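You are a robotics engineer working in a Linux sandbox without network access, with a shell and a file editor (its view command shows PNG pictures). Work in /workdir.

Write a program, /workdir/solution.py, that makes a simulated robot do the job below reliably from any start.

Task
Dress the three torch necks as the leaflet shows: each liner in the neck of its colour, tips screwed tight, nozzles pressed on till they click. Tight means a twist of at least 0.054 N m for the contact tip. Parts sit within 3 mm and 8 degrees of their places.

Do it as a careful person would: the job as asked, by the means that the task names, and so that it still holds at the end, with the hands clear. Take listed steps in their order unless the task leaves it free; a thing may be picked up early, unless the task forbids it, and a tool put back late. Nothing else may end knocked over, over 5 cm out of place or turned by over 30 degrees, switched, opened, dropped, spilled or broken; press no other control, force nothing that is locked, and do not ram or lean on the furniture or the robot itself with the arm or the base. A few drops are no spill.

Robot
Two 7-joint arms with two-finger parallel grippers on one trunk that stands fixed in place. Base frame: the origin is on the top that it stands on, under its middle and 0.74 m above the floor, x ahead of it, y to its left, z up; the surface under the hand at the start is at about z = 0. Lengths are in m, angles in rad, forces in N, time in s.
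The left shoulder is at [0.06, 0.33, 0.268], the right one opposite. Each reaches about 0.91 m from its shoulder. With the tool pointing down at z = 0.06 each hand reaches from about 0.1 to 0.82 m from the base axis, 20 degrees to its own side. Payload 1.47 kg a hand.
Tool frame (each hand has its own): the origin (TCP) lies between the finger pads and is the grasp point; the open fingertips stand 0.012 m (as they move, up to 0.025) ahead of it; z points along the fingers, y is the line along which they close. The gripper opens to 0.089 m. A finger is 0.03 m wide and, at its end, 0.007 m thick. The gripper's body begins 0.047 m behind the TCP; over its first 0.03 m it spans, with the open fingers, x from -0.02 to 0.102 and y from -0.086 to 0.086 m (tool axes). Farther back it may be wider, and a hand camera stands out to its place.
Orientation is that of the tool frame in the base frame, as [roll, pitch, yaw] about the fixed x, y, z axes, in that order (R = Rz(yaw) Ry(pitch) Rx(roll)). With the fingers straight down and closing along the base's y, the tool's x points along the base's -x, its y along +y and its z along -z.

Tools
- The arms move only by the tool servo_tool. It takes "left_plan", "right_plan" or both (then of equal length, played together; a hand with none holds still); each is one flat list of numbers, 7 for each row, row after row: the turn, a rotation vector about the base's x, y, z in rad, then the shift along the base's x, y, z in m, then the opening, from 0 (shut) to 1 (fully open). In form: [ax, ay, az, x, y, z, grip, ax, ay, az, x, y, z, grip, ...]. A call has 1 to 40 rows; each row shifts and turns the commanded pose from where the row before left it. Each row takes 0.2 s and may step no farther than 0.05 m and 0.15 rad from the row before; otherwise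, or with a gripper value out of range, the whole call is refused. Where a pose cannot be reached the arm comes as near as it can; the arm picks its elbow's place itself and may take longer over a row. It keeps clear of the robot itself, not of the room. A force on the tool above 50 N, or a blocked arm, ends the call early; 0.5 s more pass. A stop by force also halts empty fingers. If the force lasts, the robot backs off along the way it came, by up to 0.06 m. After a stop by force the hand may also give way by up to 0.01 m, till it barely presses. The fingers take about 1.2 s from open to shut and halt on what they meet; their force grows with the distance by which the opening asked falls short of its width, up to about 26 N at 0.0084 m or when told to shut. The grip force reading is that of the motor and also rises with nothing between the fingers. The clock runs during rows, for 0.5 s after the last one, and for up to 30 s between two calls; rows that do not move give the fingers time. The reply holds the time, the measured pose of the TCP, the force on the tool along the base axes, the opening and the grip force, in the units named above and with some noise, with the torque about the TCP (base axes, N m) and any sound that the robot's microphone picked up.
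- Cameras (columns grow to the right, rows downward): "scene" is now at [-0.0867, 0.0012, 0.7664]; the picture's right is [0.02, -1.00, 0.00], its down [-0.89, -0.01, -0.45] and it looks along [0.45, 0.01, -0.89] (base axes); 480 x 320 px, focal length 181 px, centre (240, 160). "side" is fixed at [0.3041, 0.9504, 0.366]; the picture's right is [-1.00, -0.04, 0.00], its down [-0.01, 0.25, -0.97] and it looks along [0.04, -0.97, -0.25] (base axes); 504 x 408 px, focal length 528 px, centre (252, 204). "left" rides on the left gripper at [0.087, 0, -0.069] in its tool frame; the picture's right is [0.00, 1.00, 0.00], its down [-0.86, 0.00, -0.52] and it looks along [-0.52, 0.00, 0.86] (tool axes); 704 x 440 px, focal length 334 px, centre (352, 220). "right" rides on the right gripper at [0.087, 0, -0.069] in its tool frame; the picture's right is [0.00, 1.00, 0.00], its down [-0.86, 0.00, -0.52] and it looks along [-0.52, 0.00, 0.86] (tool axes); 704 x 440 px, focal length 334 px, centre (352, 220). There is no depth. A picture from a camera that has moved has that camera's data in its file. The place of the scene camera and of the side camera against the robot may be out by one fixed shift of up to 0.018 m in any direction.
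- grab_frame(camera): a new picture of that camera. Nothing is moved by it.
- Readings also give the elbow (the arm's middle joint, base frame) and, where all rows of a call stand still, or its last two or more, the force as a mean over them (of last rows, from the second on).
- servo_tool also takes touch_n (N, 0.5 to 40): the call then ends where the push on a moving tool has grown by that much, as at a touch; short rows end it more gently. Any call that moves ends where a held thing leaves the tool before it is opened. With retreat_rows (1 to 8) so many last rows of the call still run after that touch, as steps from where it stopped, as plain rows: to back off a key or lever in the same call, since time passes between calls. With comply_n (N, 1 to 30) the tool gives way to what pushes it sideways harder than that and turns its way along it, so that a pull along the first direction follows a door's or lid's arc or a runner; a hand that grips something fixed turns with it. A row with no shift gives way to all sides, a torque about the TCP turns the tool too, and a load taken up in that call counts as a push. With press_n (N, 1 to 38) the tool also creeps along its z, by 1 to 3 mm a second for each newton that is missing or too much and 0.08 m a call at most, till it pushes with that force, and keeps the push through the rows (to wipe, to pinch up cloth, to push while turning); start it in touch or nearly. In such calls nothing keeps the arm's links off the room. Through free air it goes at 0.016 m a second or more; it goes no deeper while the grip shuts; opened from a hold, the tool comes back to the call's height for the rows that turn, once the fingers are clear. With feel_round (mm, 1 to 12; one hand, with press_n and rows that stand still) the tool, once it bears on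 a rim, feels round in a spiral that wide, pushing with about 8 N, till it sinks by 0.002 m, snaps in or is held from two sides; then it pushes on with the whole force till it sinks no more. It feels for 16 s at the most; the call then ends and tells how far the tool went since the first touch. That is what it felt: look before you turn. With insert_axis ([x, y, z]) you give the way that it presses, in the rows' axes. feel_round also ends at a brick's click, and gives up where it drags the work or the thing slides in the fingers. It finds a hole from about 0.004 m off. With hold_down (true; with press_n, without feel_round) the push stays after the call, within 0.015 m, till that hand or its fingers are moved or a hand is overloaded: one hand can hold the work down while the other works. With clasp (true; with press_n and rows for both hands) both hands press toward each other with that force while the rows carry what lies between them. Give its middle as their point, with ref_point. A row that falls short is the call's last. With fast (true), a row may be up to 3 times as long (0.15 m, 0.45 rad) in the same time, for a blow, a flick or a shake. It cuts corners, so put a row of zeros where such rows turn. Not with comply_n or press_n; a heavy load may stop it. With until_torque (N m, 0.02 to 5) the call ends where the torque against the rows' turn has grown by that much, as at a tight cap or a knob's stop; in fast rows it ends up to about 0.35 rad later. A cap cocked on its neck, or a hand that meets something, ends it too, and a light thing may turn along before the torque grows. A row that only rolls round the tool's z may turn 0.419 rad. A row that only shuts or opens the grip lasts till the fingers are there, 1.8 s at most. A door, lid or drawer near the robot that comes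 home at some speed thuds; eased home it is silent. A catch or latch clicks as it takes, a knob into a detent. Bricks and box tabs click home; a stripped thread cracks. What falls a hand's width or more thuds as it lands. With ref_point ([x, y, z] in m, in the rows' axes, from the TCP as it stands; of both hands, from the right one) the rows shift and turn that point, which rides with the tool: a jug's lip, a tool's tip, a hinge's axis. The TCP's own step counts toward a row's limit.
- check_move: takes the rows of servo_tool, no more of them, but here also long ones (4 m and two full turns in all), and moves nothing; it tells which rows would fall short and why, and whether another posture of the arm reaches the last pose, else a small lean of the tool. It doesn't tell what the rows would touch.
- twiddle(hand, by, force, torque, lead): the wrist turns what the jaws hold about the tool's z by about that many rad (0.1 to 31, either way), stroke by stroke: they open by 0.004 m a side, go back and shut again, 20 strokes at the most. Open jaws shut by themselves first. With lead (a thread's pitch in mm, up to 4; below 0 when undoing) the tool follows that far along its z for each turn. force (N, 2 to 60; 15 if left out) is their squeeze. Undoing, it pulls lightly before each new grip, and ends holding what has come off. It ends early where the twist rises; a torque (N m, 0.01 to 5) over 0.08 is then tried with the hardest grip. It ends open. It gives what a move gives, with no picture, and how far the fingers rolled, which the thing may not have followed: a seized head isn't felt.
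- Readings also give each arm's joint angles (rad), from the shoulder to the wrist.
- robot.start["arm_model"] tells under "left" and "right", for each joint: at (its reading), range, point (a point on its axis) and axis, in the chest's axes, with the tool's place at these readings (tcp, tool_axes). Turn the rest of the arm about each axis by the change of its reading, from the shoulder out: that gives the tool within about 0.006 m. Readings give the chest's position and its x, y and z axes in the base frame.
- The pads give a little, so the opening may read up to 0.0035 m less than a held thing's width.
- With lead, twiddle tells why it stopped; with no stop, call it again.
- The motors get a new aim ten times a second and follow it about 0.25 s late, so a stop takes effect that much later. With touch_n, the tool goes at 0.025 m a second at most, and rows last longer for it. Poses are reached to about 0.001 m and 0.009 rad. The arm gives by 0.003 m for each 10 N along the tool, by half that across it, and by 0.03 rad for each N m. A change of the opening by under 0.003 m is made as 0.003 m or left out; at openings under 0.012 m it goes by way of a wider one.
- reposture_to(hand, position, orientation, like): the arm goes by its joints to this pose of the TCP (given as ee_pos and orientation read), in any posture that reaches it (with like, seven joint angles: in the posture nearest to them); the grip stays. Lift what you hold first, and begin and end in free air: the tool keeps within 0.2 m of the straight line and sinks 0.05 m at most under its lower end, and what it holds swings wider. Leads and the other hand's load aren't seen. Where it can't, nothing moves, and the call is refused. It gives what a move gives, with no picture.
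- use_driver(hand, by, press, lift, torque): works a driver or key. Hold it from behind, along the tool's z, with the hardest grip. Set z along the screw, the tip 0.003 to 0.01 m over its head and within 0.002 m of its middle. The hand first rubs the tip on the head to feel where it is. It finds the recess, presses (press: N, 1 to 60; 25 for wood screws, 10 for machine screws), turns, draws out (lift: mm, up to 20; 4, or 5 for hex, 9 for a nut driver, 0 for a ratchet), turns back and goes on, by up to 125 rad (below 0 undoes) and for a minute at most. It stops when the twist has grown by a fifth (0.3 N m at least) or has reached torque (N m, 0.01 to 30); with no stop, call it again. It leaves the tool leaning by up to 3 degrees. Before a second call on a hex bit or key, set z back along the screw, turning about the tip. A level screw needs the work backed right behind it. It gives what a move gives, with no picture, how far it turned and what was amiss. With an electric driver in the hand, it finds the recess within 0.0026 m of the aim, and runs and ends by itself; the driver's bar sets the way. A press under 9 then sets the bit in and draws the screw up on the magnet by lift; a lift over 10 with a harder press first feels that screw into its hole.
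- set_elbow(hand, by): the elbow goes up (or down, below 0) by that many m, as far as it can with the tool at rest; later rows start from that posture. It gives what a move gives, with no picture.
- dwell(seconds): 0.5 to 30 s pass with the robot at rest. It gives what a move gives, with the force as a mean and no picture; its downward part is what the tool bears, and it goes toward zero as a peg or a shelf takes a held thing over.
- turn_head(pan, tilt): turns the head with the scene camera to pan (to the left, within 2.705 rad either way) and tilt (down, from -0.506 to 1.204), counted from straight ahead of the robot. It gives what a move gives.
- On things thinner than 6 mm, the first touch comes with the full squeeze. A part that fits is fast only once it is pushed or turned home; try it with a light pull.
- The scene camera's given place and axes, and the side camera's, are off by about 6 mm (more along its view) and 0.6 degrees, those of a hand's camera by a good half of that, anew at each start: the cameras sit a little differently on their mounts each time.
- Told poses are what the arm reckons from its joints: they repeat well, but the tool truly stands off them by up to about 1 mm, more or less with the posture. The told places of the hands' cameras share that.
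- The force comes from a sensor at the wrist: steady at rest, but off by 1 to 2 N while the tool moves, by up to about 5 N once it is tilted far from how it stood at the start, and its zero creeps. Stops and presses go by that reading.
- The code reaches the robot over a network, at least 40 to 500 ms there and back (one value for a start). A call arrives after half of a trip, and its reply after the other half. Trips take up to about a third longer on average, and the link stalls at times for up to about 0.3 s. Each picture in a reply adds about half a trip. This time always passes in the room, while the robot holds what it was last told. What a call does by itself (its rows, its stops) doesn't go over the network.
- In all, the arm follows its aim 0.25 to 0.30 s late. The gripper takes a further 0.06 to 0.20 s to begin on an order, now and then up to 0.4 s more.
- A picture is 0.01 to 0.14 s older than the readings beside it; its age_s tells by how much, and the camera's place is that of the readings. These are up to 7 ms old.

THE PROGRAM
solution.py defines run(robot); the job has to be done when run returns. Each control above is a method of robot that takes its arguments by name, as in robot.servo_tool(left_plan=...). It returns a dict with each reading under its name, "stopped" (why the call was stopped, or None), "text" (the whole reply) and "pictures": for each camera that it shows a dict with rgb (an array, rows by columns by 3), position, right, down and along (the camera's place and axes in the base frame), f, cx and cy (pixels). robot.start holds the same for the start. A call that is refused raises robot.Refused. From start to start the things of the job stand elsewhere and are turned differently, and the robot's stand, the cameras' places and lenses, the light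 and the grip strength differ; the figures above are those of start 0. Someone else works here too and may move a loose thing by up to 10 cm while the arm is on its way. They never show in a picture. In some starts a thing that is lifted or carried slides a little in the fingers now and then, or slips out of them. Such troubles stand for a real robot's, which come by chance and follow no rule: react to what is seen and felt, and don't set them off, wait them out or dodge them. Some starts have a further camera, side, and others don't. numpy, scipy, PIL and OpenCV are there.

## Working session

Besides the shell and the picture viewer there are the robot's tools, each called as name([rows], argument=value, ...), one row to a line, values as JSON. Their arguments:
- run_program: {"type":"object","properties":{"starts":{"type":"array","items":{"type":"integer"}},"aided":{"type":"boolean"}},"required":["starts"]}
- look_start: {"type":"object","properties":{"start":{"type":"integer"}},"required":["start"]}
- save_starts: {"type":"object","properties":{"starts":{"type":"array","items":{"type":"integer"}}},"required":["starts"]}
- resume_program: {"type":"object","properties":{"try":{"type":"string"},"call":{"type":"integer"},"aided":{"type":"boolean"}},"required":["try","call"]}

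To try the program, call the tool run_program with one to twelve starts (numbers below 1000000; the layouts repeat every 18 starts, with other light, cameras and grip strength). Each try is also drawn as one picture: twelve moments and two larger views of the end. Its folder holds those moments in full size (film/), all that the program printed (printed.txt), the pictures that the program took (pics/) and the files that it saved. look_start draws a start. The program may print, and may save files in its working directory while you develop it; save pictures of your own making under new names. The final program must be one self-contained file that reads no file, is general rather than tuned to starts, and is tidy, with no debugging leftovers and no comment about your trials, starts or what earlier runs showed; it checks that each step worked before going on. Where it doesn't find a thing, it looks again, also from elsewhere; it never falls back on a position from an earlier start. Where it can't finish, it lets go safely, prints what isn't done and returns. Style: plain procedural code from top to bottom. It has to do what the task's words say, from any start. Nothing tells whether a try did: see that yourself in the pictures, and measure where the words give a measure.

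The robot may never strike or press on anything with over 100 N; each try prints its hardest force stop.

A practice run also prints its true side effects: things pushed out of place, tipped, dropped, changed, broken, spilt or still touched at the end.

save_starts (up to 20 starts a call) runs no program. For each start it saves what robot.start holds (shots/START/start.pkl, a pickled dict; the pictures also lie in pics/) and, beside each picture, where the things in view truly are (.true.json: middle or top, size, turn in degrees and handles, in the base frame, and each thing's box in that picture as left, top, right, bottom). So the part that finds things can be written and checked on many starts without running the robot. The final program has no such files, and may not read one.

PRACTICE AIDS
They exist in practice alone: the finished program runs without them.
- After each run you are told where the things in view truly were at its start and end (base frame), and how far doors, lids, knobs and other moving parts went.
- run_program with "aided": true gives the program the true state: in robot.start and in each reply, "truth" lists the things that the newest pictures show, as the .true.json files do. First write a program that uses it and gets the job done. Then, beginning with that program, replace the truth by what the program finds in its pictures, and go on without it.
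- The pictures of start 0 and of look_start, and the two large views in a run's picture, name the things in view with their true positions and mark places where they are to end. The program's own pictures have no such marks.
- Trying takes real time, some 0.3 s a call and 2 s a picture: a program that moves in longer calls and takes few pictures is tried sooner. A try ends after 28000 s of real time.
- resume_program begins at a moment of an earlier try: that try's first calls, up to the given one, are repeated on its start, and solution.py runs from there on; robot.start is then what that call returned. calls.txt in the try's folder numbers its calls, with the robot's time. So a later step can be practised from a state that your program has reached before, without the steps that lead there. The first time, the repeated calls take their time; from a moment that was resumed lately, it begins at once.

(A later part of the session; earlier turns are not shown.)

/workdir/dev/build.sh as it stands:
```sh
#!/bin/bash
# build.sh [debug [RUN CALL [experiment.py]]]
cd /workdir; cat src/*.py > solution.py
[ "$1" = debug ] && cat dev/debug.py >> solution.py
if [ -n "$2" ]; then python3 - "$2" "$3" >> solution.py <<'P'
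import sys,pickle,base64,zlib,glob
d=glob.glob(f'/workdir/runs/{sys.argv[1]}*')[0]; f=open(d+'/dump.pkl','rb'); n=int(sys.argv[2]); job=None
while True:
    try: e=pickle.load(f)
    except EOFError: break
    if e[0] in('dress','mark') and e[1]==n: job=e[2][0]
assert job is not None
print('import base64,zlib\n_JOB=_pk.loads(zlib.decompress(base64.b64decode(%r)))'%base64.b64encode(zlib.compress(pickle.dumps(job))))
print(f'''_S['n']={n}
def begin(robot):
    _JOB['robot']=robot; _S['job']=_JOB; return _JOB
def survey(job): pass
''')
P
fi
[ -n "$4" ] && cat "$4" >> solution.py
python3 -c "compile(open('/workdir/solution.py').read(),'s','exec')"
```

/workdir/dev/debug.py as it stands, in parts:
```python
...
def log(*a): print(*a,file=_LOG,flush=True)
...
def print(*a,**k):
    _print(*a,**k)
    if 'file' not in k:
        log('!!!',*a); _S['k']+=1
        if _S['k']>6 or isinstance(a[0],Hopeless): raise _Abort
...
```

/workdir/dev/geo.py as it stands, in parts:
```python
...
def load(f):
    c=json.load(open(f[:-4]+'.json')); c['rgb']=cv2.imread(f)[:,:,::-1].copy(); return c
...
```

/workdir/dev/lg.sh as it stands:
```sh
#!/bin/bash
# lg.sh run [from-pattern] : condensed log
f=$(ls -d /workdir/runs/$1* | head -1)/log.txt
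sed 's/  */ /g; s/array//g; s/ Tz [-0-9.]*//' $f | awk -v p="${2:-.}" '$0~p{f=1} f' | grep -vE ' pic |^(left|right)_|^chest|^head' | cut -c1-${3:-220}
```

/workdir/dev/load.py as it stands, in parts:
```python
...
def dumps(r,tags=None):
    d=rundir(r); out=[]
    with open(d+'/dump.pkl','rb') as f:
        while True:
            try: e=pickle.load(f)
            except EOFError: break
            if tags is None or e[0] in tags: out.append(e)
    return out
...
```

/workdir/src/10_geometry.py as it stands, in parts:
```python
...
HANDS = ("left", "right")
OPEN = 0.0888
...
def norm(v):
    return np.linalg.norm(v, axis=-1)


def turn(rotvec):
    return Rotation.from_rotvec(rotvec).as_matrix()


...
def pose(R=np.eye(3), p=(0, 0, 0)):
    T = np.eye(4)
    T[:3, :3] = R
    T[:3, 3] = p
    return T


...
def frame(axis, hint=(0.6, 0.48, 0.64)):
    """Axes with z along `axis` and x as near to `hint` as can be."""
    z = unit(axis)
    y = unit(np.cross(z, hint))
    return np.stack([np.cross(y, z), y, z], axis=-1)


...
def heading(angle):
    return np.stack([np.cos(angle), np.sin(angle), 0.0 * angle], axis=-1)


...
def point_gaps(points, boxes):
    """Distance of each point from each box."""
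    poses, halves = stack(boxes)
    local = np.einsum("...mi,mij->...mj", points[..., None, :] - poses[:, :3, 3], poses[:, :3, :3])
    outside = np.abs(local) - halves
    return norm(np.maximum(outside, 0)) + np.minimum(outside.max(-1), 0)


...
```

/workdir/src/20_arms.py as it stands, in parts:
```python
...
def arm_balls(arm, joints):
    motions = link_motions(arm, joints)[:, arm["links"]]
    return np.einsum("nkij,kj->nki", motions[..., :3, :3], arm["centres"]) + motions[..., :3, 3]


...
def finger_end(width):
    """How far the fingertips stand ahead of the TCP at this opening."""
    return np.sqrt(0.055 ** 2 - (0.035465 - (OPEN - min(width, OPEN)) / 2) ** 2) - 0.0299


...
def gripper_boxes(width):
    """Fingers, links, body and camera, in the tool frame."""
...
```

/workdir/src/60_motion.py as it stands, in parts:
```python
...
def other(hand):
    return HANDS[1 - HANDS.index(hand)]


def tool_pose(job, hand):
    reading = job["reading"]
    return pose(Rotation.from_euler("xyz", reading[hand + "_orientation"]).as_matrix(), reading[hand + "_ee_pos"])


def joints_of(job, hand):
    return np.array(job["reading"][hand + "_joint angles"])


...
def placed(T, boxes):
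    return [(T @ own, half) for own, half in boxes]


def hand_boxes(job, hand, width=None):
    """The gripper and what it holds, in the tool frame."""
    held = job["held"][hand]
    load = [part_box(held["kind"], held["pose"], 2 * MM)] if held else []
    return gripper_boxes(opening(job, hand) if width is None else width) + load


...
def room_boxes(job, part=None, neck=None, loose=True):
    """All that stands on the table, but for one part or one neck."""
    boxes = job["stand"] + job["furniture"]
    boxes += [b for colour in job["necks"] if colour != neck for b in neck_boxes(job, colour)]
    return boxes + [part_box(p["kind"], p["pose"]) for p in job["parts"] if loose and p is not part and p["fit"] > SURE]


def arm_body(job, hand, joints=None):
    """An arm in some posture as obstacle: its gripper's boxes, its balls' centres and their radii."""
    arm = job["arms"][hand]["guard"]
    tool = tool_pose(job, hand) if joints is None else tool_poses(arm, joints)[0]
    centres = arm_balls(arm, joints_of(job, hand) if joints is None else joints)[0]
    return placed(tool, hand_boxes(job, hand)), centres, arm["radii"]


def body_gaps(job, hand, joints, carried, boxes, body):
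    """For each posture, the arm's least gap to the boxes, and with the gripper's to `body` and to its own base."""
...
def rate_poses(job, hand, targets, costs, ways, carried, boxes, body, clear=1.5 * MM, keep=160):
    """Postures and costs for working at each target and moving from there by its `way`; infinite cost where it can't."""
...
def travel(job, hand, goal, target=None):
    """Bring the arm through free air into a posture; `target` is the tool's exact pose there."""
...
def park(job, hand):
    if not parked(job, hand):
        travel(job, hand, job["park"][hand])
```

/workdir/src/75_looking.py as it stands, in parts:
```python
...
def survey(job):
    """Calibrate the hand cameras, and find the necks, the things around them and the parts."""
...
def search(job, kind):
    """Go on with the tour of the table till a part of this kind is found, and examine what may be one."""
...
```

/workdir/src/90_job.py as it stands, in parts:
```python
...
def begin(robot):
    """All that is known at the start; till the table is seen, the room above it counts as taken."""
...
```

```bash
cd /workdir; grep -hE "REFUSED|blocked|out of reach|  check" runs/019*/log.txt | sed -E 's/.*(REFUSED.*)/\1/; s/.*\[.(stopped in row|out of reach)/\1/; s/[0-9.]+/N/g' | cut -c1-230 | sort | uniq -c | sort -rn | head -20; grep -c REFUSED runs/019*/log.txt
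```

```text
     33 REFUSED it found no way there; nothing moved
      7 stopped in row N (left hand): the arm was blocked (arm near the other arm); the commanded pose is now the meas']
      3   check right hand would fall short: row N (row N: the arm would meet the robot's body; short by N m and N rad; no clear posture reaches the last pose from here)
      2   check left hand would fall short: row N, N (row N: the arm would meet the robot's body; short by N m and N rad; no clear posture reaches the last pose from here)
      2   check left hand would fall short: row N (row N: the arm would meet the robot's body; short by N m and N rad; no clear posture reaches the last pose from here)
      1   check right hand would fall short: row N, N (row N: the arm would meet the robot's body; short by N m and N rad; no clear posture reaches the last pose from here)
      1   N servo l N [ N -N  N] F [-N, -N, N] Tz -N w N  e [-N  N N] [-N  N  N] [N N N N N N N] ['left hand out of reach, approached as far as the arm can: row N (row N: the arm would meet the other arm; shor']
runs/019_start19/log.txt:9
runs/019_start25/log.txt:1
runs/019_start26/log.txt:6
runs/019_start27/log.txt:0
runs/019_start28/log.txt:1
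runs/019_start32/log.txt:0
runs/019_start34/log.txt:3
runs/019_start35/log.txt:4
runs/019_start38/log.txt:0
runs/019_start47/log.txt:6
runs/019_start49/log.txt:0
runs/019_start51/log.txt:3
```

```bash
cd /workdir; cat > dev/t.py <<'E'
exec(open('/workdir/dev/load.py').read())
D=dumps('019_start19',('dress',))
job=[e for e in D if e[1]==546][0][2][0]
for h in HANDS: print(h,joints_of(job,h),tool_pose(job,h)[:3,3].round(3),tool_pose(job,h)[:3,2].round(2),job['reading'][h+'_elbow'])
arm=job['arms']['right']; print(arm['points'].round(3)); print(arm['axes'].round(2))
q=np.array([-0.43,-0.15,-0.21,2.08,0.16,1.6,0.3])
body=arm_body(job,'left')
print(body_gaps(job,'right',np.array([q,joints_of(job,'right')]),hand_boxes(job,'right'),room_boxes(job),body))
G=arm['guard']; B=arm_balls(G,q)[0]
for l,c,r in zip(G['links'],B,G['radii']):
    d=norm(body[1]-c)-body[2]-r; b=point_gaps(c[None],body[0])[0]-r
    print(l,c.round(3),r,'ball %.3f'%d.min(),job['arms']['left']['guard']['links'][d.argmin()],'box %.3f'%b.min(),b.argmin())
E
OMP_NUM_THREADS=1 python3 dev/t.py; dev/lg.sh 019_start19 " 519 " 200 | head -24
```

```text
left [ 0.665  0.319  0.654  1.744 -0.222  1.15  -1.333] [ 0.24  -0.185  0.216] [ 0.01  0.   -1.  ] [0.144, 0.2239, 0.5331]
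right [-0.138 -0.01   0.106  2.077  0.325  1.73   0.435] [ 0.366 -0.259  0.236] [-0.58  0.33 -0.75] [0.1101, -0.331, 0.562]
[[ 0.06  -0.33   0.268]
 [ 0.06  -0.33   0.268]
 [-0.009 -0.471  0.516]
 [ 0.028 -0.444  0.541]
 [ 0.29  -0.233  0.643]
 [ 0.29  -0.233  0.643]
 [ 0.346 -0.182  0.546]]
[[ 0.    0.    1.  ]
 [-0.9   0.44  0.  ]
 [-0.24 -0.48  0.84]
 [-0.66  0.71  0.22]
 [ 0.74  0.67  0.08]
 [-0.67  0.74 -0.  ]
 [-0.   -0.   -1.  ]]
[0.07393876 0.05769659]
0 [ 0.06  -0.33   0.027] 0.066 ball 0.298 6 box 0.201 2
0 [ 0.06 -0.33  0.08] 0.066 ball 0.254 6 box 0.165 9
0 [ 0.06  -0.33   0.134] 0.066 ball 0.215 6 box 0.122 9
0 [ 0.06  -0.33   0.188] 0.066 ball 0.179 6 box 0.086 9
1 [ 0.041 -0.371  0.268] 0.063 ball 0.179 6 box 0.105 9
1 [ 0.06  -0.33   0.268] 0.063 ball 0.141 6 box 0.062 9
1 [ 0.079 -0.289  0.268] 0.063 ball 0.106 6 box 0.022 9
2 [ 0.048 -0.325  0.355] 0.062 ball 0.129 6 box 0.074 9
2 [ 0.038 -0.32   0.427] 0.062 ball 0.134 6 box 0.113 9
2 [ 0.028 -0.315  0.5  ] 0.062 ball 0.141 6 box 0.161 10
3 [ 0.038 -0.375  0.564] 0.055 ball 0.192 6 box 0.237 10
3 [ 0.086 -0.311  0.567] 0.055 ball 0.121 6 box 0.193 8
4 [ 0.108 -0.38   0.626] 0.055 ball 0.183 6 box 0.254 8
4 [ 0.16  -0.417  0.602] 0.055 ball 0.179 6 box 0.237 8
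4 [ 0.212 -0.455  0.577] 0.055 ball 0.192 6 box 0.235 8
5 [ 0.277 -0.502  0.547] 0.06 ball 0.223 6 box 0.250 8
5 [ 0.342 -0.549  0.517] 0.065 ball 0.270 6 box 0.286 8
6 [ 0.381 -0.553  0.4  ] 0.046 ball 0.303 6 box 0.292 6
6 [ 0.39  -0.572  0.445] 0.046 ball 0.324 6 box 0.321 8
6 [ 0.4   -0.591  0.49 ] 0.046 ball 0.345 6 box 0.353 8
2 [ 0.027 -0.403  0.268] 0.061 ball 0.212 6 box 0.141 9
2 [ 0.093 -0.257  0.268] 0.061 ball 0.083 6 box -0.003 9
2 [ 0.019 -0.399  0.32 ] 0.061 ball 0.203 6 box 0.142 9
2 [ 0.086 -0.254  0.32 ] 0.061 ball 0.067 6 box 0.002 9
2 [ 0.012 -0.396  0.372] 0.061 ball 0.203 6 box 0.152 9
2 [ 0.079 -0.251  0.372] 0.061 ball 0.066 6 box 0.027 9
3 [ 0.003 -0.342  0.528] 0.068 ball 0.175 6 box 0.200 10
3 [ 0.045 -0.285  0.53 ] 0.068 ball 0.113 6 box 0.158 10
 519 repos l 1110.0 [288. -71.3 235.3] F [0.2, -0.1, -0.6] w 0.0123 e [ 0.4 -0.3 -0.2] [-2. -2. 3.] 
 520 repos l 1112.2 [ 238.8 -185.4 202.5] F [0.4, -0.4, -0.8] w 0.0123 e [ 0.6 -0.5 -0.3] [ 3. -3. -1.] 
 521 repos r 1114.5 [ 324.9 -553.1 274.9] F [1.5, 0.2, 0.7] w 0.03 e [ 0.3 0.6 -0.3] [-1. -1. 3.] 
 522 repos r 1116.3 [ 365.5 -258.3 236.2] F [1.7, 0.3, 0.4] w 0.03 e [-0.6 0.5 -0. ] [-3. -3. 3.] 
 523 servo r 1118.1 [ 366.2 -258.6 236.1] F [1.5, 0.4, 0.3] w 0.0888 e [ 0.1 0.2 -0.1] [-1. -1. -0.] 
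set_on left yellow
 gauge fit 0.51 in tool [-0. 0.1 41.7] [-0.002 0.004 -1. ] moved [0.2 0.1 0.8] foot [ 237.5 -184.9 160.1] [0. 0. 1.] bias {'l': ([-1.5, 0.1, -0.8]), 'r': ([-0.4, -0.8, -0.8])} | truth d=[ 1.5 -0.1 0.3
 527 servo l 1121.0 [ 240. -185.1 188.9] F [0.3, -0.4, -1.0] w 0.0123 {'touch_n': 5} e [ 0.2 0.2 -0.6] [-0. 0. 3.] 
 gauge fit 0.52 in tool [ 0.2 0.1 41.4] [-0.002 0.005 -1. ] moved [ 0.2 0. -0.2] foot [ 238.5 -184.8 146.7] [0. 0.001 1. ] bias {'l': ([-1.5, 0. , -0.8]), 'r': ([-0.4, -0.8, -0.8])} | truth d=[ 1.5 -0
 531 servo l 1123.3 [ 239.9 -185.1 189.1] F [0.3, -0.3, -0.8] w 0.0123 {'touch_n': 5} e [-0.1 0.3 -0.1] [-1. 0. 3.] 
 532 servo l 1127.5 [ 240. -185.8 168.2] F [0.5, -0.3, -0.3] w 0.0123 {'touch_n': 3} e [ 0. -0.4 7.8] [-1. 0. 3.] ['stopped in row 17 (left hand): the force on the tool changed by as much as was asked
 533 servo l 1136.3 [ 240.2 -185.3 162.9] F [-0.2, -0.5, 0.3] w 0.012 {'press_n': 8, 'feel_round': 3} e [ 0.2 0.1 -5.3] [-1. 17. -6.] ['the left tool went since the first touch: [0.0, 0.0012, -0.0051]
 lowered to [ 238. -185. 120.7] | truth d=[ 2. -0. 19.3] tilt 0 yaw 57.0 z [0.121, 0.158]
 534 servo l 1138.2 [ 240.2 -185.3 162.9] F [-1.4, 3.3, 6.6] w 0.012 {'press_n': 6} e [0. 0. 0.] [-1. 1. 2.] 
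 535 servo l 1140.0 [ 240.2 -185.2 162.8] F [0.4, -0.3, -0.8] w 0.0244 e [ 0. 0.1 -0.1] [-1. 1. -2.] 
finish left tip yellow
 536 servo l 1141.8 [ 239.7 -184.9 211.9] F [0.4, -0.3, -0.8] w 0.0244 e [-0.5 0.4 -3.4] [-2. -1. -2.] 
 lift 0.5 | truth d=[1.5 0.1 3.4] tilt 0 yaw 57.0 z [0.121, 0.158]
screw_tight left yellow 0.0005303195147609663
 539 servo l 1144.9 [ 240.4 -186. 186.1] F [0.5, -0.4, -0.5] w 0.0244 {'touch_n': 6} e [ 0.1 -0.8 -0.5] [-1. 5. -1.] 
 540 servo l 1146.9 [ 240.7 -185.5 159.7] F [0.4, -0.3, -0.7] w 0.0244 {'touch_n': 6} e [ 0.4 -0.3 -0.7] [-0. 6. -1.] 
 541 twidd l 1208.0 [ 239.9 -185.2 156.7] F [0.5, -0.2, -0.7] w 0.0193 {'torque': 0.09} e [-0.4 0. -3.7] [ 6. -5. -355.] ['fingers rolled: 16.057', 'strokes: 6']
 542 twidd l 1231.8 [ 240. -185.1 156.8] F [0.3, -0.2, -0.6] w 0.0193 {'torque': 0.09} e [0.1 0.1 0.1] [ -12. -7. 1344.] ['fingers rolled: 2.321', 'strokes: 3', 'stopped: the twist at the wrist rose t
 543 servo l 1233.2 [ 240. -185. 156.8] F [0.3, -0.3, -0.6] w 0.03 e [0. 0.1 0. ] [0. 0. 0.] 
```

View /workdir/runs/019_start19/film.png

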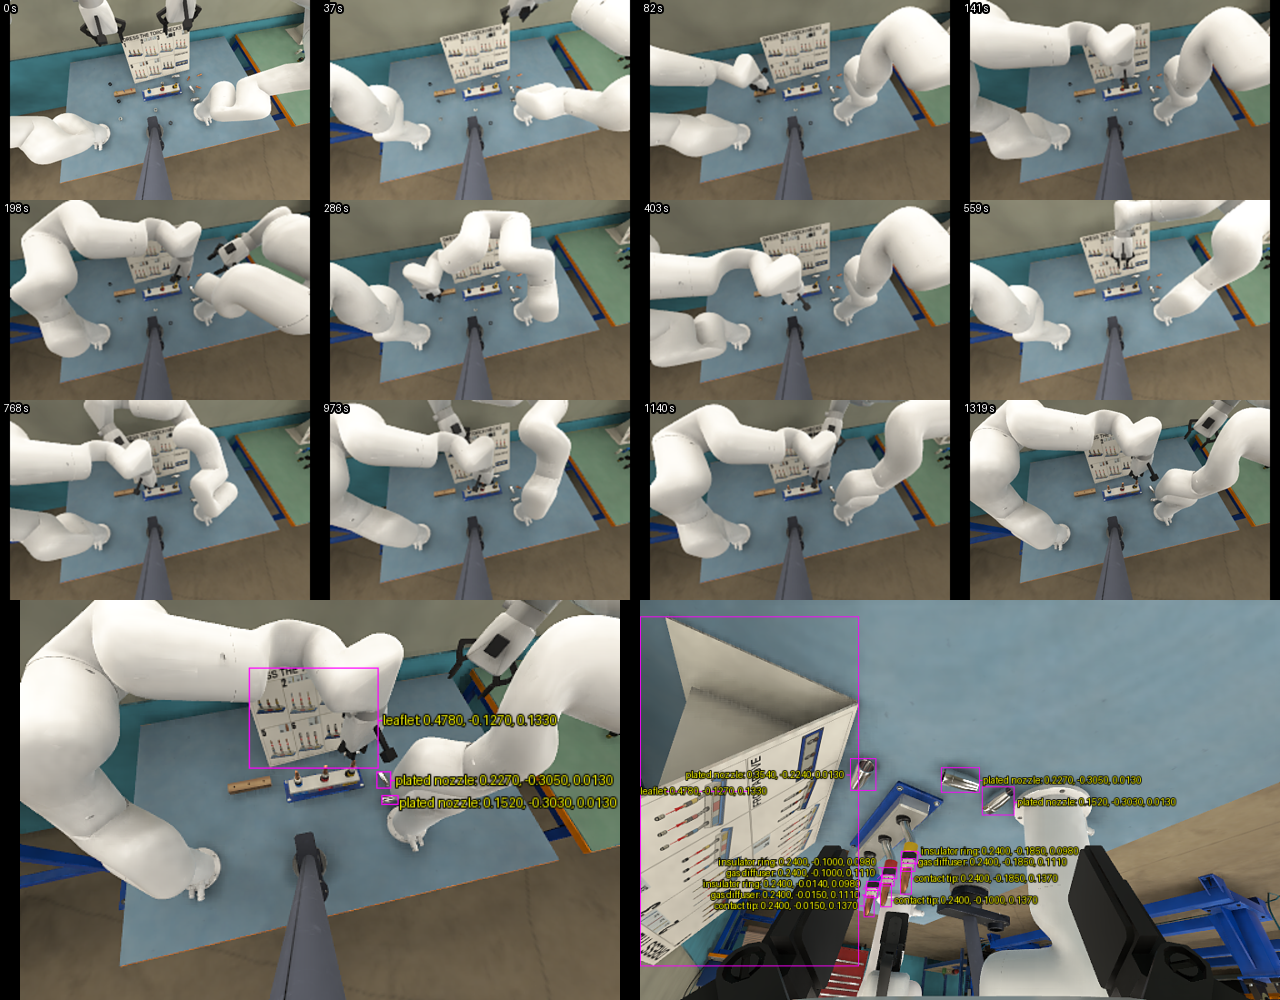

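```bash
cd /workdir; n=$(grep -n '!!!' runs/019_start27/log.txt | head -1 | cut -d: -f1); sed -n "$((n-8)),\$p" runs/019_start27/log.txt | sed 's/  */ /g; s/ Tz [-0-9.]*//' | grep -vE ' pic | repos | servo ' | cut -c1-170 | head -90
```

```text
bring_to_neck left tip red
!!! the tip left the fingers; trying again
make_safe
bring_to_neck right tip red
finish right tip red
 lift None | truth d=[ 0.1 84.6 0.4] tilt 0 yaw 79.0 z [0.118, 0.155]
!!! the tip isn't to be seen on the red neck
pick tip
 plan tip [ 191. -336.] ('shift', 'right', 8.1, 'tilt 36')
 part tip [ 190.9 -335.5 6.6] yaw 69 rise 0.00 seen 0.59 fit 0.94 | truth d=[ 2.1 -1.5 -0.6] tilt 91 yaw 70.0 z [0.0, 0.013]
 part nozzle [ 303.5 -314.8 12.8] yaw -34 rise 0.00 seen 0.39 fit 0.94 | truth d=[ 1.5 -1.2 0.2] tilt 90 yaw -34.0 z [0.0, 0.026]
 plan tip [ 191. -335.] ('shift', 'right', 7.9, 'tilt 36')
put_down right
 part blue liner [ 400.2 -140.5 2.5] yaw 88 rise 0.00 seen 0.27 fit 0.27 | truth d=[-60.2 175.5 114.5] tilt 0 yaw 80.0 z [0.092, 0.142]
 part tip [ 395.6 -269.3 6.6] yaw 91 rise 0.00 seen 0.57 fit 0.34 | truth d=[ 0.4 -0.7 -0.6] tilt 91 yaw 91.0 z [0.0, 0.013]
 part diffuser [ 271.6 -303.9 10. ] yaw -65 rise 0.00 seen 0.34 fit 0.13 | truth d=[ 68.4 168.9 101. ] tilt 0 yaw -87.0 z [0.104, 0.118]
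pick tip
examine
 free fit 0.62 [ 395.1 -269.3 7.6] [ 0. 1. -0.02] | truth d=[ 0.9 -0.7 -1.6] tilt 91 yaw 91.0 z [0.0, 0.013]
 plan tip [ 395. -271.] ('pass', 'right', 2.1, 'tilt 0')
 part nozzle [ 303.7 -315.7 12.8] yaw -34 rise 0.00 seen 0.79 fit 0.99 | truth d=[ 1.3 -0.3 0.2] tilt 90 yaw -34.0 z [0.0, 0.026]
 part tip [ 395.8 -269.5 6.6] yaw 90 rise 0.00 seen 0.76 fit 0.95 | truth d=[ 0.2 -0.5 -0.6] tilt 91 yaw 91.0 z [0.0, 0.013]
 plan tip [ 396. -270.] ('pass', 'right', 1.9, 'tilt 0')
pass_over right
 gauge fit 0.41 in tool [-1.3 -0. 17.6] [-0.999 -0.004 0.051] moved [ 1.9 -0. -1.9] foot [270.4 14.9 137.6] [0.001 0.733 0.68 ] bias {'l': array([-0.1, 0.1, 0.1]), 'r': a
bring_to_neck left tip red
set_on left red
 gauge fit 0.55 in tool [ 0.3 -0. 39.8] [-0.011 0.003 -1. ] moved [ 0.8 -0. -2.3] foot [339.8 -50.2 163.8] [ 0.015 -0. 1. ] bias {'l': array([ 0.4, -0.6, 0.2]), 'r': arra
 gauge fit 0.53 in tool [ 0.4 -0. 39.5] [-0.004 0.005 -1. ] moved [ 0.1 -0. -0.3] foot [340.3 -49.9 147. ] [-0.01 0.005 1. ] bias {'l': array([ 0.2, -0.4, -0.3]), 'r': ar
 lowered to [340.3 -49.8 121.2] | truth d=[-0.3 -0.2 18.8] tilt 0 yaw 91.0 z [0.121, 0.158]
finish left tip red
 lift 0.9 | truth d=[ 0.1 -0.4 3.4] tilt 0 yaw 91.0 z [0.121, 0.158]
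screw_tight left red 0.0009263837348969963
 521 twidd l 1141.7 [340.4 -49.3 156.9] F [0.4, 0.4, 0.0] w 0.0193 {'torque': 0.09} e [ 0.9 -0. -3.2] [ -3. -7. -534.] ['fingers rolled: 16.232', 'strokes: 6']
 522 twidd l 1167.6 [340.8 -49.2 157.1] F [0.2, 0.5, -0.3] w 0.0196 {'torque': 0.09} e [0.4 0.1 0.2] [ 1. 7. 1026.] ['fingers rolled: 2.67', 'strokes: 3', 'stopped: the t
 lift 0.0 | truth d=[ 0.1 -0.4 0.4] tilt 0 yaw 98.0 z [0.118, 0.155]
===== tip yellow after call 526 cpu 135 wall 1160
pick tip
scan [ 391. -270. 0.] 3 0
 part ring [245.6 -20.7 6. ] yaw 0 rise 1.00 seen 0.21 fit 0.01 | truth d=[ 94.4 -28.3 92. ] tilt 0 yaw -113.0 z [0.092, 0.104]
 part blue liner [ 400.2 -140.5 2.5] yaw 88 rise 0.00 seen 0.29 fit 0.33 | truth d=[-60.2 175.5 114.5] tilt 0 yaw 80.0 z [0.092, 0.142]
scan [ 170. -125. 10.] 1 0
scan [320. 30. 10.] 1 0
 part blue liner [316. -7.3 2.5] yaw -90 rise 0.00 seen 0.59 fit 0.35 | truth d=[ 24. 42.3 114.5] tilt 0 yaw 80.0 z [0.092, 0.142]
scan [ 320. -280. 10.] 1 0
 part diffuser [217. -29.5 10. ] yaw -89 rise 0.00 seen 0.34 fit 0.13 | truth d=[123. -19.5 101. ] tilt 0 yaw 75.0 z [0.104, 0.118]
scan [ 470. -280. 10.] 1 0
scan [284. -15. 0.] 3 0
scan [ 210. -120. 0.] 3 0
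 part red liner [236.8 -10.7 2.5] yaw 92 rise 0.00 seen 0.22 fit 0.02 | truth d=[103.2 -39.3 114.5] tilt 0 yaw -111.0 z [0.092, 0.142]
scan [ 320. -125. 10.] 1 0
scan [170. 30. 10.] 1 0
 part tip [125.4 262. 6.6] yaw 71 rise 0.00 seen 0.63 fit 0.39 | truth d=[-0.4 5. -0.6] tilt 91 yaw -27.0 z [-0.003, 0.016]
examine
 free fit 0.65 [125.8 265.6 7.2] [ 0.46 0.89 -0.04] | truth d=[-0.8 1.4 -1.2] tilt 91 yaw -27.0 z [-0.003, 0.016]
 plan tip [124. 267.] None
 plan tip [124. 267.] None
!!! the tip can't be got at; trying again
make_safe
pick tip
scan [ 170. -280. 10.] 1 0
scan [ 470. -125. 10.] 1 0
scan [ 320. -435. 10.] 1 0
scan [ 470. -435. 10.] 1 0
examine
 free fit 0.66 [125.5 266.6 6.7] [0.48 0.88 0. ] | truth d=[-0.5 0.4 -0.7] tilt 91 yaw -27.0 z [-0.003, 0.016]
 plan tip [124. 267.] None
 plan tip [124. 267.] None
!!! the tip can't be got at; trying again
make_safe
pick tip
scan [359. -50. 16.] 3 2
 part diffuser [ 278. -323.9 7. ] yaw 0 rise 1.00 seen 0.39 fit 0.17 | truth d=[ 62. 188.9 104. ] tilt 0 yaw -87.0 z [0.104, 0.118]
 part ring [ 279.4 -299.6 11.5] yaw -172 rise 0.00 seen 0.28 fit 0.07 | truth d=[ 60.6 164.6 86.5] tilt 0 yaw -170.0 z [0.092, 0.104]
 sift 0.11 [394.8 65.5 12.6] [ 0.08 -1. 0. ] | truth d=[-54.8 -30.5 124.4] tilt 0 yaw 79.0 z [0.118, 0.155]
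scan [ 20. -125. 10.] 1 0
scan [470. 30. 10.] 1 0
scan [320. 185. 10.] 1 0
 plan tip [124. 267.] None
 plan tip [124. 267.] None
!!! the tip can't be got at; trying again
make_safe
pick tip
examine
 free fit 0.62 [124.4 267.5 7. ] [ 0.46 0.89 -0.01] | truth d=[ 0.6 -0.5 -1. ] tilt 91 yaw -27.0 z [-0.003, 0.016]
 plan tip [125. 267.] None
 plan tip [125. 267.] None
!!! the tip can't be got at; trying again
make_safe
pick tip
```

```bash
cd /workdir; dev/lg.sh 019_start47 "===== nozzle yellow" 260 | grep -vE ' part | repos ' | cut -c1-240 | head -50
```

```text
===== nozzle yellow after call 656 cpu 146 wall 1521
pick nozzle
 plan nozzle [ 24. -243.] ('shift', 'right', 13.2, 'tilt 49')
 plan nozzle [ 24. -245.] ('shift', 'right', 13.1, 'tilt 49')
 665 servo r 1525.8 [ -19.9 -214.9 63.5] F [0.3, -0.2, 0.1] w 0.0404 e [ 0. -0.1 -0.2] [-0. 2. 2.] 
 check right hand would fall short: row 3 (row 3: the arm would meet the robot's body; short by 0.015 m and 0.0 rad; no clear posture reaches the last pose from here)
!!! the right arm can't reach the nozzle; trying again
make_safe
 667 servo r 1528.6 [ -45.4 -197.3 90.2] F [-0.1, -0.5, -0.1] w 0.0404 {'touch_n': 15} e [-0.4 0.7 0.5] [ 0. 2. -2.] 
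pick nozzle
 plan nozzle [ 24. -245.] ('shift', 'right', 13.9, 'tilt 49')
 plan nozzle [ 23. -245.] ('shift', 'right', 13.9, 'tilt 49')
 670 servo r 1543.9 [ -19.8 -214.2 63.6] F [0.2, -0.6, -0.1] w 0.0404 e [ 0. 0.3 -0.1] [0. 5. 2.] 
 check right hand would fall short: row 3 (row 3: the arm would meet the robot's body; short by 0.015 m and 0.0 rad; no clear posture reaches the last pose from here)
!!! the right arm can't reach the nozzle; trying again
make_safe
 672 servo r 1547.0 [ -45.6 -197.1 89.9] F [0.2, -0.6, -0.2] w 0.0404 {'touch_n': 15} e [-1. 0. -0.] [0. 0. 0.] 
pick nozzle
 plan nozzle [ 23. -245.] ('shift', 'left', 14.1, 'tilt 24')
 675 reposture_to REFUSED it found no way there; nothing moved
 676 servo r 1561.7 [-137.2 -498.7 920.4] F [-1.0, 0.4, 0.4] w 0.0404 e [-0.9 1.2 -0.9] [-0. 0. -3.] 
 677 servo r 1565.0 [ -15.3 -662.7 935.1] F [-0.9, 0.0, -0.1] w 0.0404 e [ 0.7 -0.8 0.7] [-2. -3. 1.] 
 678 servo r 1567.4 [ 126.2 -807.1 889.3] F [-0.8, 0.0, -0.2] w 0.0404 e [ 0.5 -1.1 0.7] [ 1. -4. -2.] 
 684 servo l 1582.9 [ 48.9 709.3 340.2] F [0.2, 0.7, -0.5] w 0.04 e [ 0.1 -0.5 0.2] [-2. 0. 2.] 
 plan nozzle [ 23. -245.] ('shift', 'left', 13.3, 'tilt 24')
 690 servo l 1602.9 [ -11.6 -229.3 72.1] F [0.4, 0.6, -0.3] w 0.04 e [-0.2 0.2 -0.5] [ 3. -4. -4.] 
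 check left hand would fall short: row 2, 3 (row 2: the arm would meet the robot's body; short by 0.012 m and 0.0 rad; no clear posture reaches the last pose from here)
!!! the left arm can't reach the nozzle; trying again
make_safe
 692 servo l 1605.8 [ -26.4 -222.5 109.3] F [0.4, -0.1, -0.5] w 0.04 {'touch_n': 15} e [0.2 0.2 0.7] [-1. 0. 2.] 
pick nozzle
 plan nozzle [ 23. -245.] ('shift', 'left', 14.1, 'tilt 17')
 693 servo l 1613.3 [ -26.3 -222.6 109.1] F [0.3, -0.1, -0.5] w 0.034 e [0.3 0.1 0.5] [-1. 0. 2.] 
 plan nozzle [ 23. -244.] ('shift', 'left', 13.9, 'tilt 17')
 699 servo l 1631.0 [ 6.7 -222.6 76.1] F [0.3, 0.0, -0.2] w 0.034 e [ 0.2 -0.5 0.6] [ 1. -2. 5.] 
 check left hand would fall short: row 3 (row 3: the arm would meet the robot's body; short by 0.007 m and 0.0 rad; no clear posture reaches the last pose from here)
!!! the left arm can't reach the nozzle; trying again
make_safe
 701 servo l 1633.9 [ 2.2 -211. 114.1] F [0.3, 0.4, -0.1] w 0.034 {'touch_n': 15} e [-0.2 0.8 -0.3] [1. 2. 0.] 
pick nozzle
 plan nozzle [ 23. -244.] ('shift', 'left', 14.2, 'tilt 24')
 702 servo l 1641.6 [ 2.1 -211.2 114.1] F [0.2, 0.2, -0.2] w 0.04 e [-0.3 0.6 -0.3] [-0. 2. -3.] 
 706 reposture_to REFUSED it found no way there; nothing moved
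 707 servo l 1655.0 [ 70.6 471. 943.7] F [0.6, 1.7, 0.8] w 0.04 e [-0.4 -0. 0.4] [3. 3. 2.] 
 708 servo l 1657.9 [126.2 717.6 952.8] F [0.9, 2.0, 0.4] w 0.04 e [-0.6 -0.2 0.4] [-2. -2. -0.] 
 709 servo l 1660.9 [281.6 923.9 849.8] F [1.2, 1.7, 0.2] w 0.04 e [-0. 0.4 -0.2] [ 1. -3. -4.] 
 713 reposture_to REFUSED it found no way there; nothing moved
 714 servo l 1668.7 [-174.6 -89.6 42.5] F [0.6, 0.6, -1.0] w 0.04 e [ 0.7 0.1 -0.1] [ 2. -2. 1.] 
 715 servo l 1670.8 [ -94.1 -161.6 41.5] F [0.2, 0.4, -0.7] w 0.04 e [0.1 0.5 0.3] [-1. 0. -2.] 
 716 servo l 1672.8 [ -14.6 -227.4 81.8] F [0.0, -0.3, -0.3] w 0.04 e [-0. -0.3 0. ] [ 2. -3. -3.] 
```

```bash
cd /workdir; cat > dev/x5.py <<'E'

# ---- map the guard round the arms' bases
import re as _re
def _run(robot):
    job=begin(robot); survey(job); out=[]
    for hand,base,bearings in (('right','right',(0.3,1.2,2.0)),('left','right',(0.6,1.4)),('left','left',(-0.8,)),('right','mast',(0.0,-0.9))):
        B=np.zeros(3) if base=='mast' else job['arms'][base]['points'][0]*[1,1,0]
        park(job,other(hand))
        for b in bearings:
            u=heading(b)
            for tilt,spin in ((0,0),(0.4,0),(0.8,0),(1.05,0),(0.4,1.57),(0.4,0.7)):
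                z=-np.cos(tilt)*Z-np.sin(tilt)*u; R=frame(z,u+Z*0.5)@turn(spin*Z)
                T=pose(R,B+0.2*u+0.15*Z)[None]
                try:
                    q,c=rate_poses(job,hand,T,[0.],np.zeros(3),gripper_boxes(0.04),room_boxes(job),arm_body(job,other(hand)))
                    if not np.isfinite(c[0]): log('@@ none',hand,base,b,tilt,spin); continue
                    travel(job,hand,q[0],T[0])
                except Trouble as e: log('@@',e); continue
                for w,h in ((0.04,0.008),(0.04,0.05),(0.0,0.008)):
                    p0=B+0.155*u+h*Z-z*finger_end(w)
                    rows=[0,0,0,*map(float,p0-T[0,:3,3]),w/OPEN]+[0,0,0,*map(float,-0.0025*u),w/OPEN]*39
                    t=robot._r.check_move(**{hand+'_plan':rows})['text']
                    m=_re.search(r'fall short: rows? (\d+)',t); k=int(m.group(1)) if m else 41
                    P=pose(R,p0-0.0025*u*(k-2)); axis=B+np.outer(np.arange(0,0.2,0.004),Z)
                    g=point_gaps(axis,placed(P,gripper_boxes(w))); i,j=np.unravel_index(g.argmin(),g.shape)
                    log('@@',hand,base,b,tilt,spin,w,h,'row',k,'tip r %.1f'%(155-2.5*(k-2)),'least %.1f at z %d box %d'%(g.min()*1e3,4*i,j),_re.findall(r'row \d+: ([^;]*)',t)[:1])
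                    out.append((hand,base,B,P,w,k,q[0]))
    _pk.dump(out,open('guard.pkl','wb'))
E
dev/build.sh debug "" "" dev/x5.py
```

```text
(no output)
```

run_program(starts=[4])

```text
start 4: the program ran to its end; ended at 302 s after 247 calls; force stops 0; side effects: none; picture: runs/020_start4/film.png
truly, at the start (base frame, m): blue wire liner middle [0.305, 0.25, 0.029], turned -90.0 degrees; insulator ring middle [0.243, 0.178, 0.006], turned -11.0 degrees; gas diffuser middle [0.329, 0.065, 0.007], turned 32.0 degrees; red wire liner middle [0.305, 0.2, 0.029], turned -90.0 degrees; insulator ring middle [0.097, 0.07, 0.006], turned -75.0 degrees; gas diffuser middle [0.101, 0.202, 0.007], turned -28.0 degrees; yellow wire liner middle [0.305, 0.3, 0.029], turned -90.0 degrees; insulator ring middle [0.174, 0.055, 0.006], turned -98.0 degrees; gas diffuser middle [0.244, 0.224, 0.007], turned 72.0 degrees; contact tip middle [0.185, -0.212, 0.006], turned -167.0 degrees; plated nozzle middle [0.393, -0.383, 0.013], turned 155.0 degrees; contact tip middle [0.369, -0.208, 0.006], turned 164.0 degrees; plated nozzle middle [0.249, -0.319, 0.013], turned 27.0 degrees; contact tip middle [0.342, 0.013, 0.006], turned -43.0 degrees; plated nozzle middle [0.087, -0.074, 0.013], turned 174.0 degrees; leaflet middle [0.525, -0.084, 0.133], turned -93.0 degrees
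truly, at the end (base frame, m): blue wire liner middle [0.305, 0.25, 0.029], turned -90.0 degrees; insulator ring middle [0.243, 0.178, 0.006], turned -11.0 degrees; gas diffuser middle [0.329, 0.065, 0.007], turned 32.0 degrees; red wire liner middle [0.305, 0.2, 0.029], turned -90.0 degrees; insulator ring middle [0.097, 0.07, 0.006], turned -75.0 degrees; gas diffuser middle [0.101, 0.202, 0.007], turned -28.0 degrees; yellow wire liner middle [0.305, 0.3, 0.029], turned -90.0 degrees; insulator ring middle [0.174, 0.055, 0.006], turned -98.0 degrees; gas diffuser middle [0.244, 0.224, 0.007], turned 72.0 degrees; contact tip middle [0.185, -0.212, 0.006], turned -167.0 degrees; plated nozzle middle [0.393, -0.383, 0.013], turned 155.0 degrees; contact tip middle [0.369, -0.208, 0.006], turned 164.0 degrees; plated nozzle middle [0.249, -0.319, 0.013], turned 27.0 degrees; contact tip middle [0.342, 0.013, 0.006], turned -43.0 degrees; plated nozzle middle [0.087, -0.074, 0.013], turned 174.0 degrees; leaflet middle [0.525, -0.084, 0.133], turned -93.0 degrees
```

```bash
cd /workdir; grep '@@\|!!!' runs/020_start4/log.txt | sed "s/@@ //; s/the arm would meet the //; s/right/R/g; s/left/L/g; s/robot's //" | cut -c1-110 | awk 'NR%1==0' | head -75
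```

```text
R R 0.3 0 0 0.04 0.008 row 1 tip r 157.5 least 98.5 at z 112 box 11 ['joint 2, 4 at its end (1 is at the shoul
R R 0.3 0 0 0.04 0.05 row 2 tip r 155.0 least 96.0 at z 152 box 11 ['joint 2, 4 at its end (1 is at the should
R R 0.3 0 0 0.0 0.008 row 1 tip r 157.5 least 98.5 at z 112 box 11 ['joint 2, 4 at its end (1 is at the should
R R 0.3 0.4 0 0.04 0.008 row 32 tip r 80.0 least 65.4 at z 124 box 11 ["body"]
R R 0.3 0.4 0 0.04 0.05 row 32 tip r 80.0 least 65.4 at z 168 box 11 ["body"]
R R 0.3 0.4 0 0.0 0.008 row 32 tip r 80.0 least 65.3 at z 16 box 2 ["body"]
R R 0.3 0.8 0 0.04 0.008 row 38 tip r 65.0 least 57.4 at z 20 box 0 ["body"]
R R 0.3 0.8 0 0.04 0.05 row 35 tip r 72.5 least 64.5 at z 60 box 2 ["body"]
R R 0.3 0.8 0 0.0 0.008 row 38 tip r 65.0 least 53.9 at z 20 box 0 ["body"]
R R 0.3 1.05 0 0.04 0.008 row 41 tip r 57.5 least 53.5 at z 20 box 0 []
R R 0.3 1.05 0 0.04 0.05 row 37 tip r 67.5 least 62.8 at z 64 box 0 ["body"]
R R 0.3 1.05 0 0.0 0.008 row 41 tip r 57.5 least 49.6 at z 20 box 2 []
R R 0.3 0.4 1.57 0.04 0.008 row 13 tip r 127.5 least 89.3 at z 96 box 6 ["body"]
R R 0.3 0.4 1.57 0.04 0.05 row 13 tip r 127.5 least 89.3 at z 136 box 6 ["body"]
R R 0.3 0.4 1.57 0.0 0.008 row 13 tip r 127.5 least 102.6 at z 92 box 6 ["body"]
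R R 0.3 0.4 0.7 0.04 0.008 row 18 tip r 115.0 least 88.3 at z 20 box 0 ["body"]
R R 0.3 0.4 0.7 0.04 0.05 row 18 tip r 115.0 least 88.3 at z 60 box 0 ["body"]
R R 0.3 0.4 0.7 0.0 0.008 row 18 tip r 115.0 least 96.6 at z 104 box 7 ["body"]
R R 1.2 0 0 0.04 0.008 row 1 tip r 157.5 least 98.5 at z 112 box 11 ['joint 2, 4 at its end (1 is at the shoul
R R 1.2 0 0 0.04 0.05 row 2 tip r 155.0 least 96.0 at z 152 box 11 ['joint 2, 4 at its end (1 is at the should
R R 1.2 0 0 0.0 0.008 row 1 tip r 157.5 least 98.5 at z 112 box 11 ['joint 2, 4 at its end (1 is at the should
R R 1.2 0.4 0 0.04 0.008 row 36 tip r 70.0 least 55.4 at z 124 box 11 ["body"]
R R 1.2 0.4 0 0.04 0.05 row 33 tip r 77.5 least 62.9 at z 168 box 11 ["body"]
R R 1.2 0.4 0 0.0 0.008 row 36 tip r 70.0 least 55.3 at z 16 box 2 ["body"]
R R 1.2 0.8 0 0.04 0.008 row 40 tip r 60.0 least 52.8 at z 20 box 2 ["body"]
R R 1.2 0.8 0 0.04 0.05 row 37 tip r 67.5 least 59.8 at z 60 box 2 ["body"]
R R 1.2 0.8 0 0.0 0.008 row 40 tip r 60.0 least 48.9 at z 20 box 2 ["body"]
R R 1.2 1.05 0 0.04 0.008 row 41 tip r 57.5 least 53.5 at z 20 box 0 []
R R 1.2 1.05 0 0.04 0.05 row 39 tip r 62.5 least 58.1 at z 64 box 0 ["body"]
R R 1.2 1.05 0 0.0 0.008 row 41 tip r 57.5 least 49.6 at z 20 box 2 []
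R R 1.2 0.4 1.57 0.04 0.008 row 17 tip r 117.5 least 79.3 at z 96 box 6 ["body"]
R R 1.2 0.4 1.57 0.04 0.05 row 18 tip r 115.0 least 76.8 at z 136 box 6 ["body"]
R R 1.2 0.4 1.57 0.0 0.008 row 17 tip r 117.5 least 92.6 at z 92 box 6 ["body"]
R R 1.2 0.4 0.7 0.04 0.008 row 21 tip r 107.5 least 80.9 at z 20 box 0 ["body"]
R R 1.2 0.4 0.7 0.04 0.05 row 21 tip r 107.5 least 80.9 at z 60 box 0 ["body"]
R R 1.2 0.4 0.7 0.0 0.008 row 21 tip r 107.5 least 89.3 at z 104 box 7 ["body"]
R R 2.0 0 0 0.04 0.008 row 1 tip r 157.5 least 98.5 at z 112 box 11 ['joint 2, 4 at its end (1 is at the shoul
R R 2.0 0 0 0.04 0.05 row 2 tip r 155.0 least 96.0 at z 152 box 11 ['joint 2, 4 at its end (1 is at the should
R R 2.0 0 0 0.0 0.008 row 1 tip r 157.5 least 98.5 at z 112 box 11 ['joint 2, 4 at its end (1 is at the should
none R R 2.0 0.4 0
none R R 2.0 0.8 0
none R R 2.0 1.05 0
none R R 2.0 0.4 1.57
none R R 2.0 0.4 0.7
L R 0.6 0 0 0.04 0.008 row 1 tip r 157.5 least 98.5 at z 112 box 11 ['other arm']
L R 0.6 0 0 0.04 0.05 row 1 tip r 157.5 least 98.5 at z 152 box 11 ['other arm']
L R 0.6 0 0 0.0 0.008 row 1 tip r 157.5 least 98.5 at z 112 box 11 ['other arm']
L R 0.6 0.4 0 0.04 0.008 row 33 tip r 77.5 least 62.9 at z 124 box 11 ["body"]
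L R 0.6 0.4 0 0.04 0.05 row 32 tip r 80.0 least 65.4 at z 168 box 11 ["body"]
L R 0.6 0.4 0 0.0 0.008 row 33 tip r 77.5 least 62.8 at z 16 box 0 ["body"]
L R 0.6 0.8 0 0.04 0.008 row 37 tip r 67.5 least 59.8 at z 20 box 0 ["body"]
L R 0.6 0.8 0 0.04 0.05 row 35 tip r 72.5 least 64.5 at z 60 box 0 ["body"]
L R 0.6 0.8 0 0.0 0.008 row 37 tip r 67.5 least 56.4 at z 20 box 0 ["body"]
L R 0.6 1.05 0 0.04 0.008 row 41 tip r 57.5 least 53.5 at z 20 box 0 []
L R 0.6 1.05 0 0.04 0.05 row 37 tip r 67.5 least 62.8 at z 64 box 0 ["body"]
L R 0.6 1.05 0 0.0 0.008 row 41 tip r 57.5 least 49.6 at z 20 box 0 []
L R 0.6 0.4 1.57 0.04 0.008 row 14 tip r 125.0 least 86.8 at z 96 box 6 ["body"]
L R 0.6 0.4 1.57 0.04 0.05 row 14 tip r 125.0 least 86.8 at z 136 box 6 ["body"]
L R 0.6 0.4 1.57 0.0 0.008 row 14 tip r 125.0 least 100.1 at z 92 box 6 ["body"]
L R 0.6 0.4 0.7 0.04 0.008 row 19 tip r 112.5 least 85.8 at z 20 box 0 ["body"]
L R 0.6 0.4 0.7 0.04 0.05 row 19 tip r 112.5 least 85.8 at z 60 box 0 ["body"]
L R 0.6 0.4 0.7 0.0 0.008 row 19 tip r 112.5 least 94.2 at z 104 box 7 ["body"]
L R 1.4 0 0 0.04 0.008 row 17 tip r 117.5 least 58.5 at z 112 box 11 ["body"]
L R 1.4 0 0 0.04 0.05 row 10 tip r 135.0 least 76.0 at z 152 box 11 ['other arm']
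L R 1.4 0 0 0.0 0.008 row 17 tip r 117.5 least 58.5 at z 112 box 11 ["body"]
L R 1.4 0.4 0 0.04 0.008 row 35 tip r 72.5 least 57.9 at z 124 box 11 ["body"]
L R 1.4 0.4 0 0.04 0.05 row 35 tip r 72.5 least 57.9 at z 168 box 11 ["body"]
L R 1.4 0.4 0 0.0 0.008 row 35 tip r 72.5 least 57.8 at z 16 box 2 ["body"]
L R 1.4 0.8 0 0.04 0.008 row 40 tip r 60.0 least 52.8 at z 20 box 0 ["body"]
L R 1.4 0.8 0 0.04 0.05 row 38 tip r 65.0 least 57.5 at z 60 box 0 ["body"]
L R 1.4 0.8 0 0.0 0.008 row 40 tip r 60.0 least 48.9 at z 20 box 0 ["body"]
L R 1.4 1.05 0 0.04 0.008 row 41 tip r 57.5 least 53.5 at z 20 box 2 []
L R 1.4 1.05 0 0.04 0.05 row 40 tip r 60.0 least 55.7 at z 64 box 2 ["body"]
L R 1.4 1.05 0 0.0 0.008 row 41 tip r 57.5 least 49.6 at z 20 box 2 []
L R 1.4 0.4 1.57 0.04 0.008 row 18 tip r 115.0 least 76.8 at z 96 box 6 ["body"]
```

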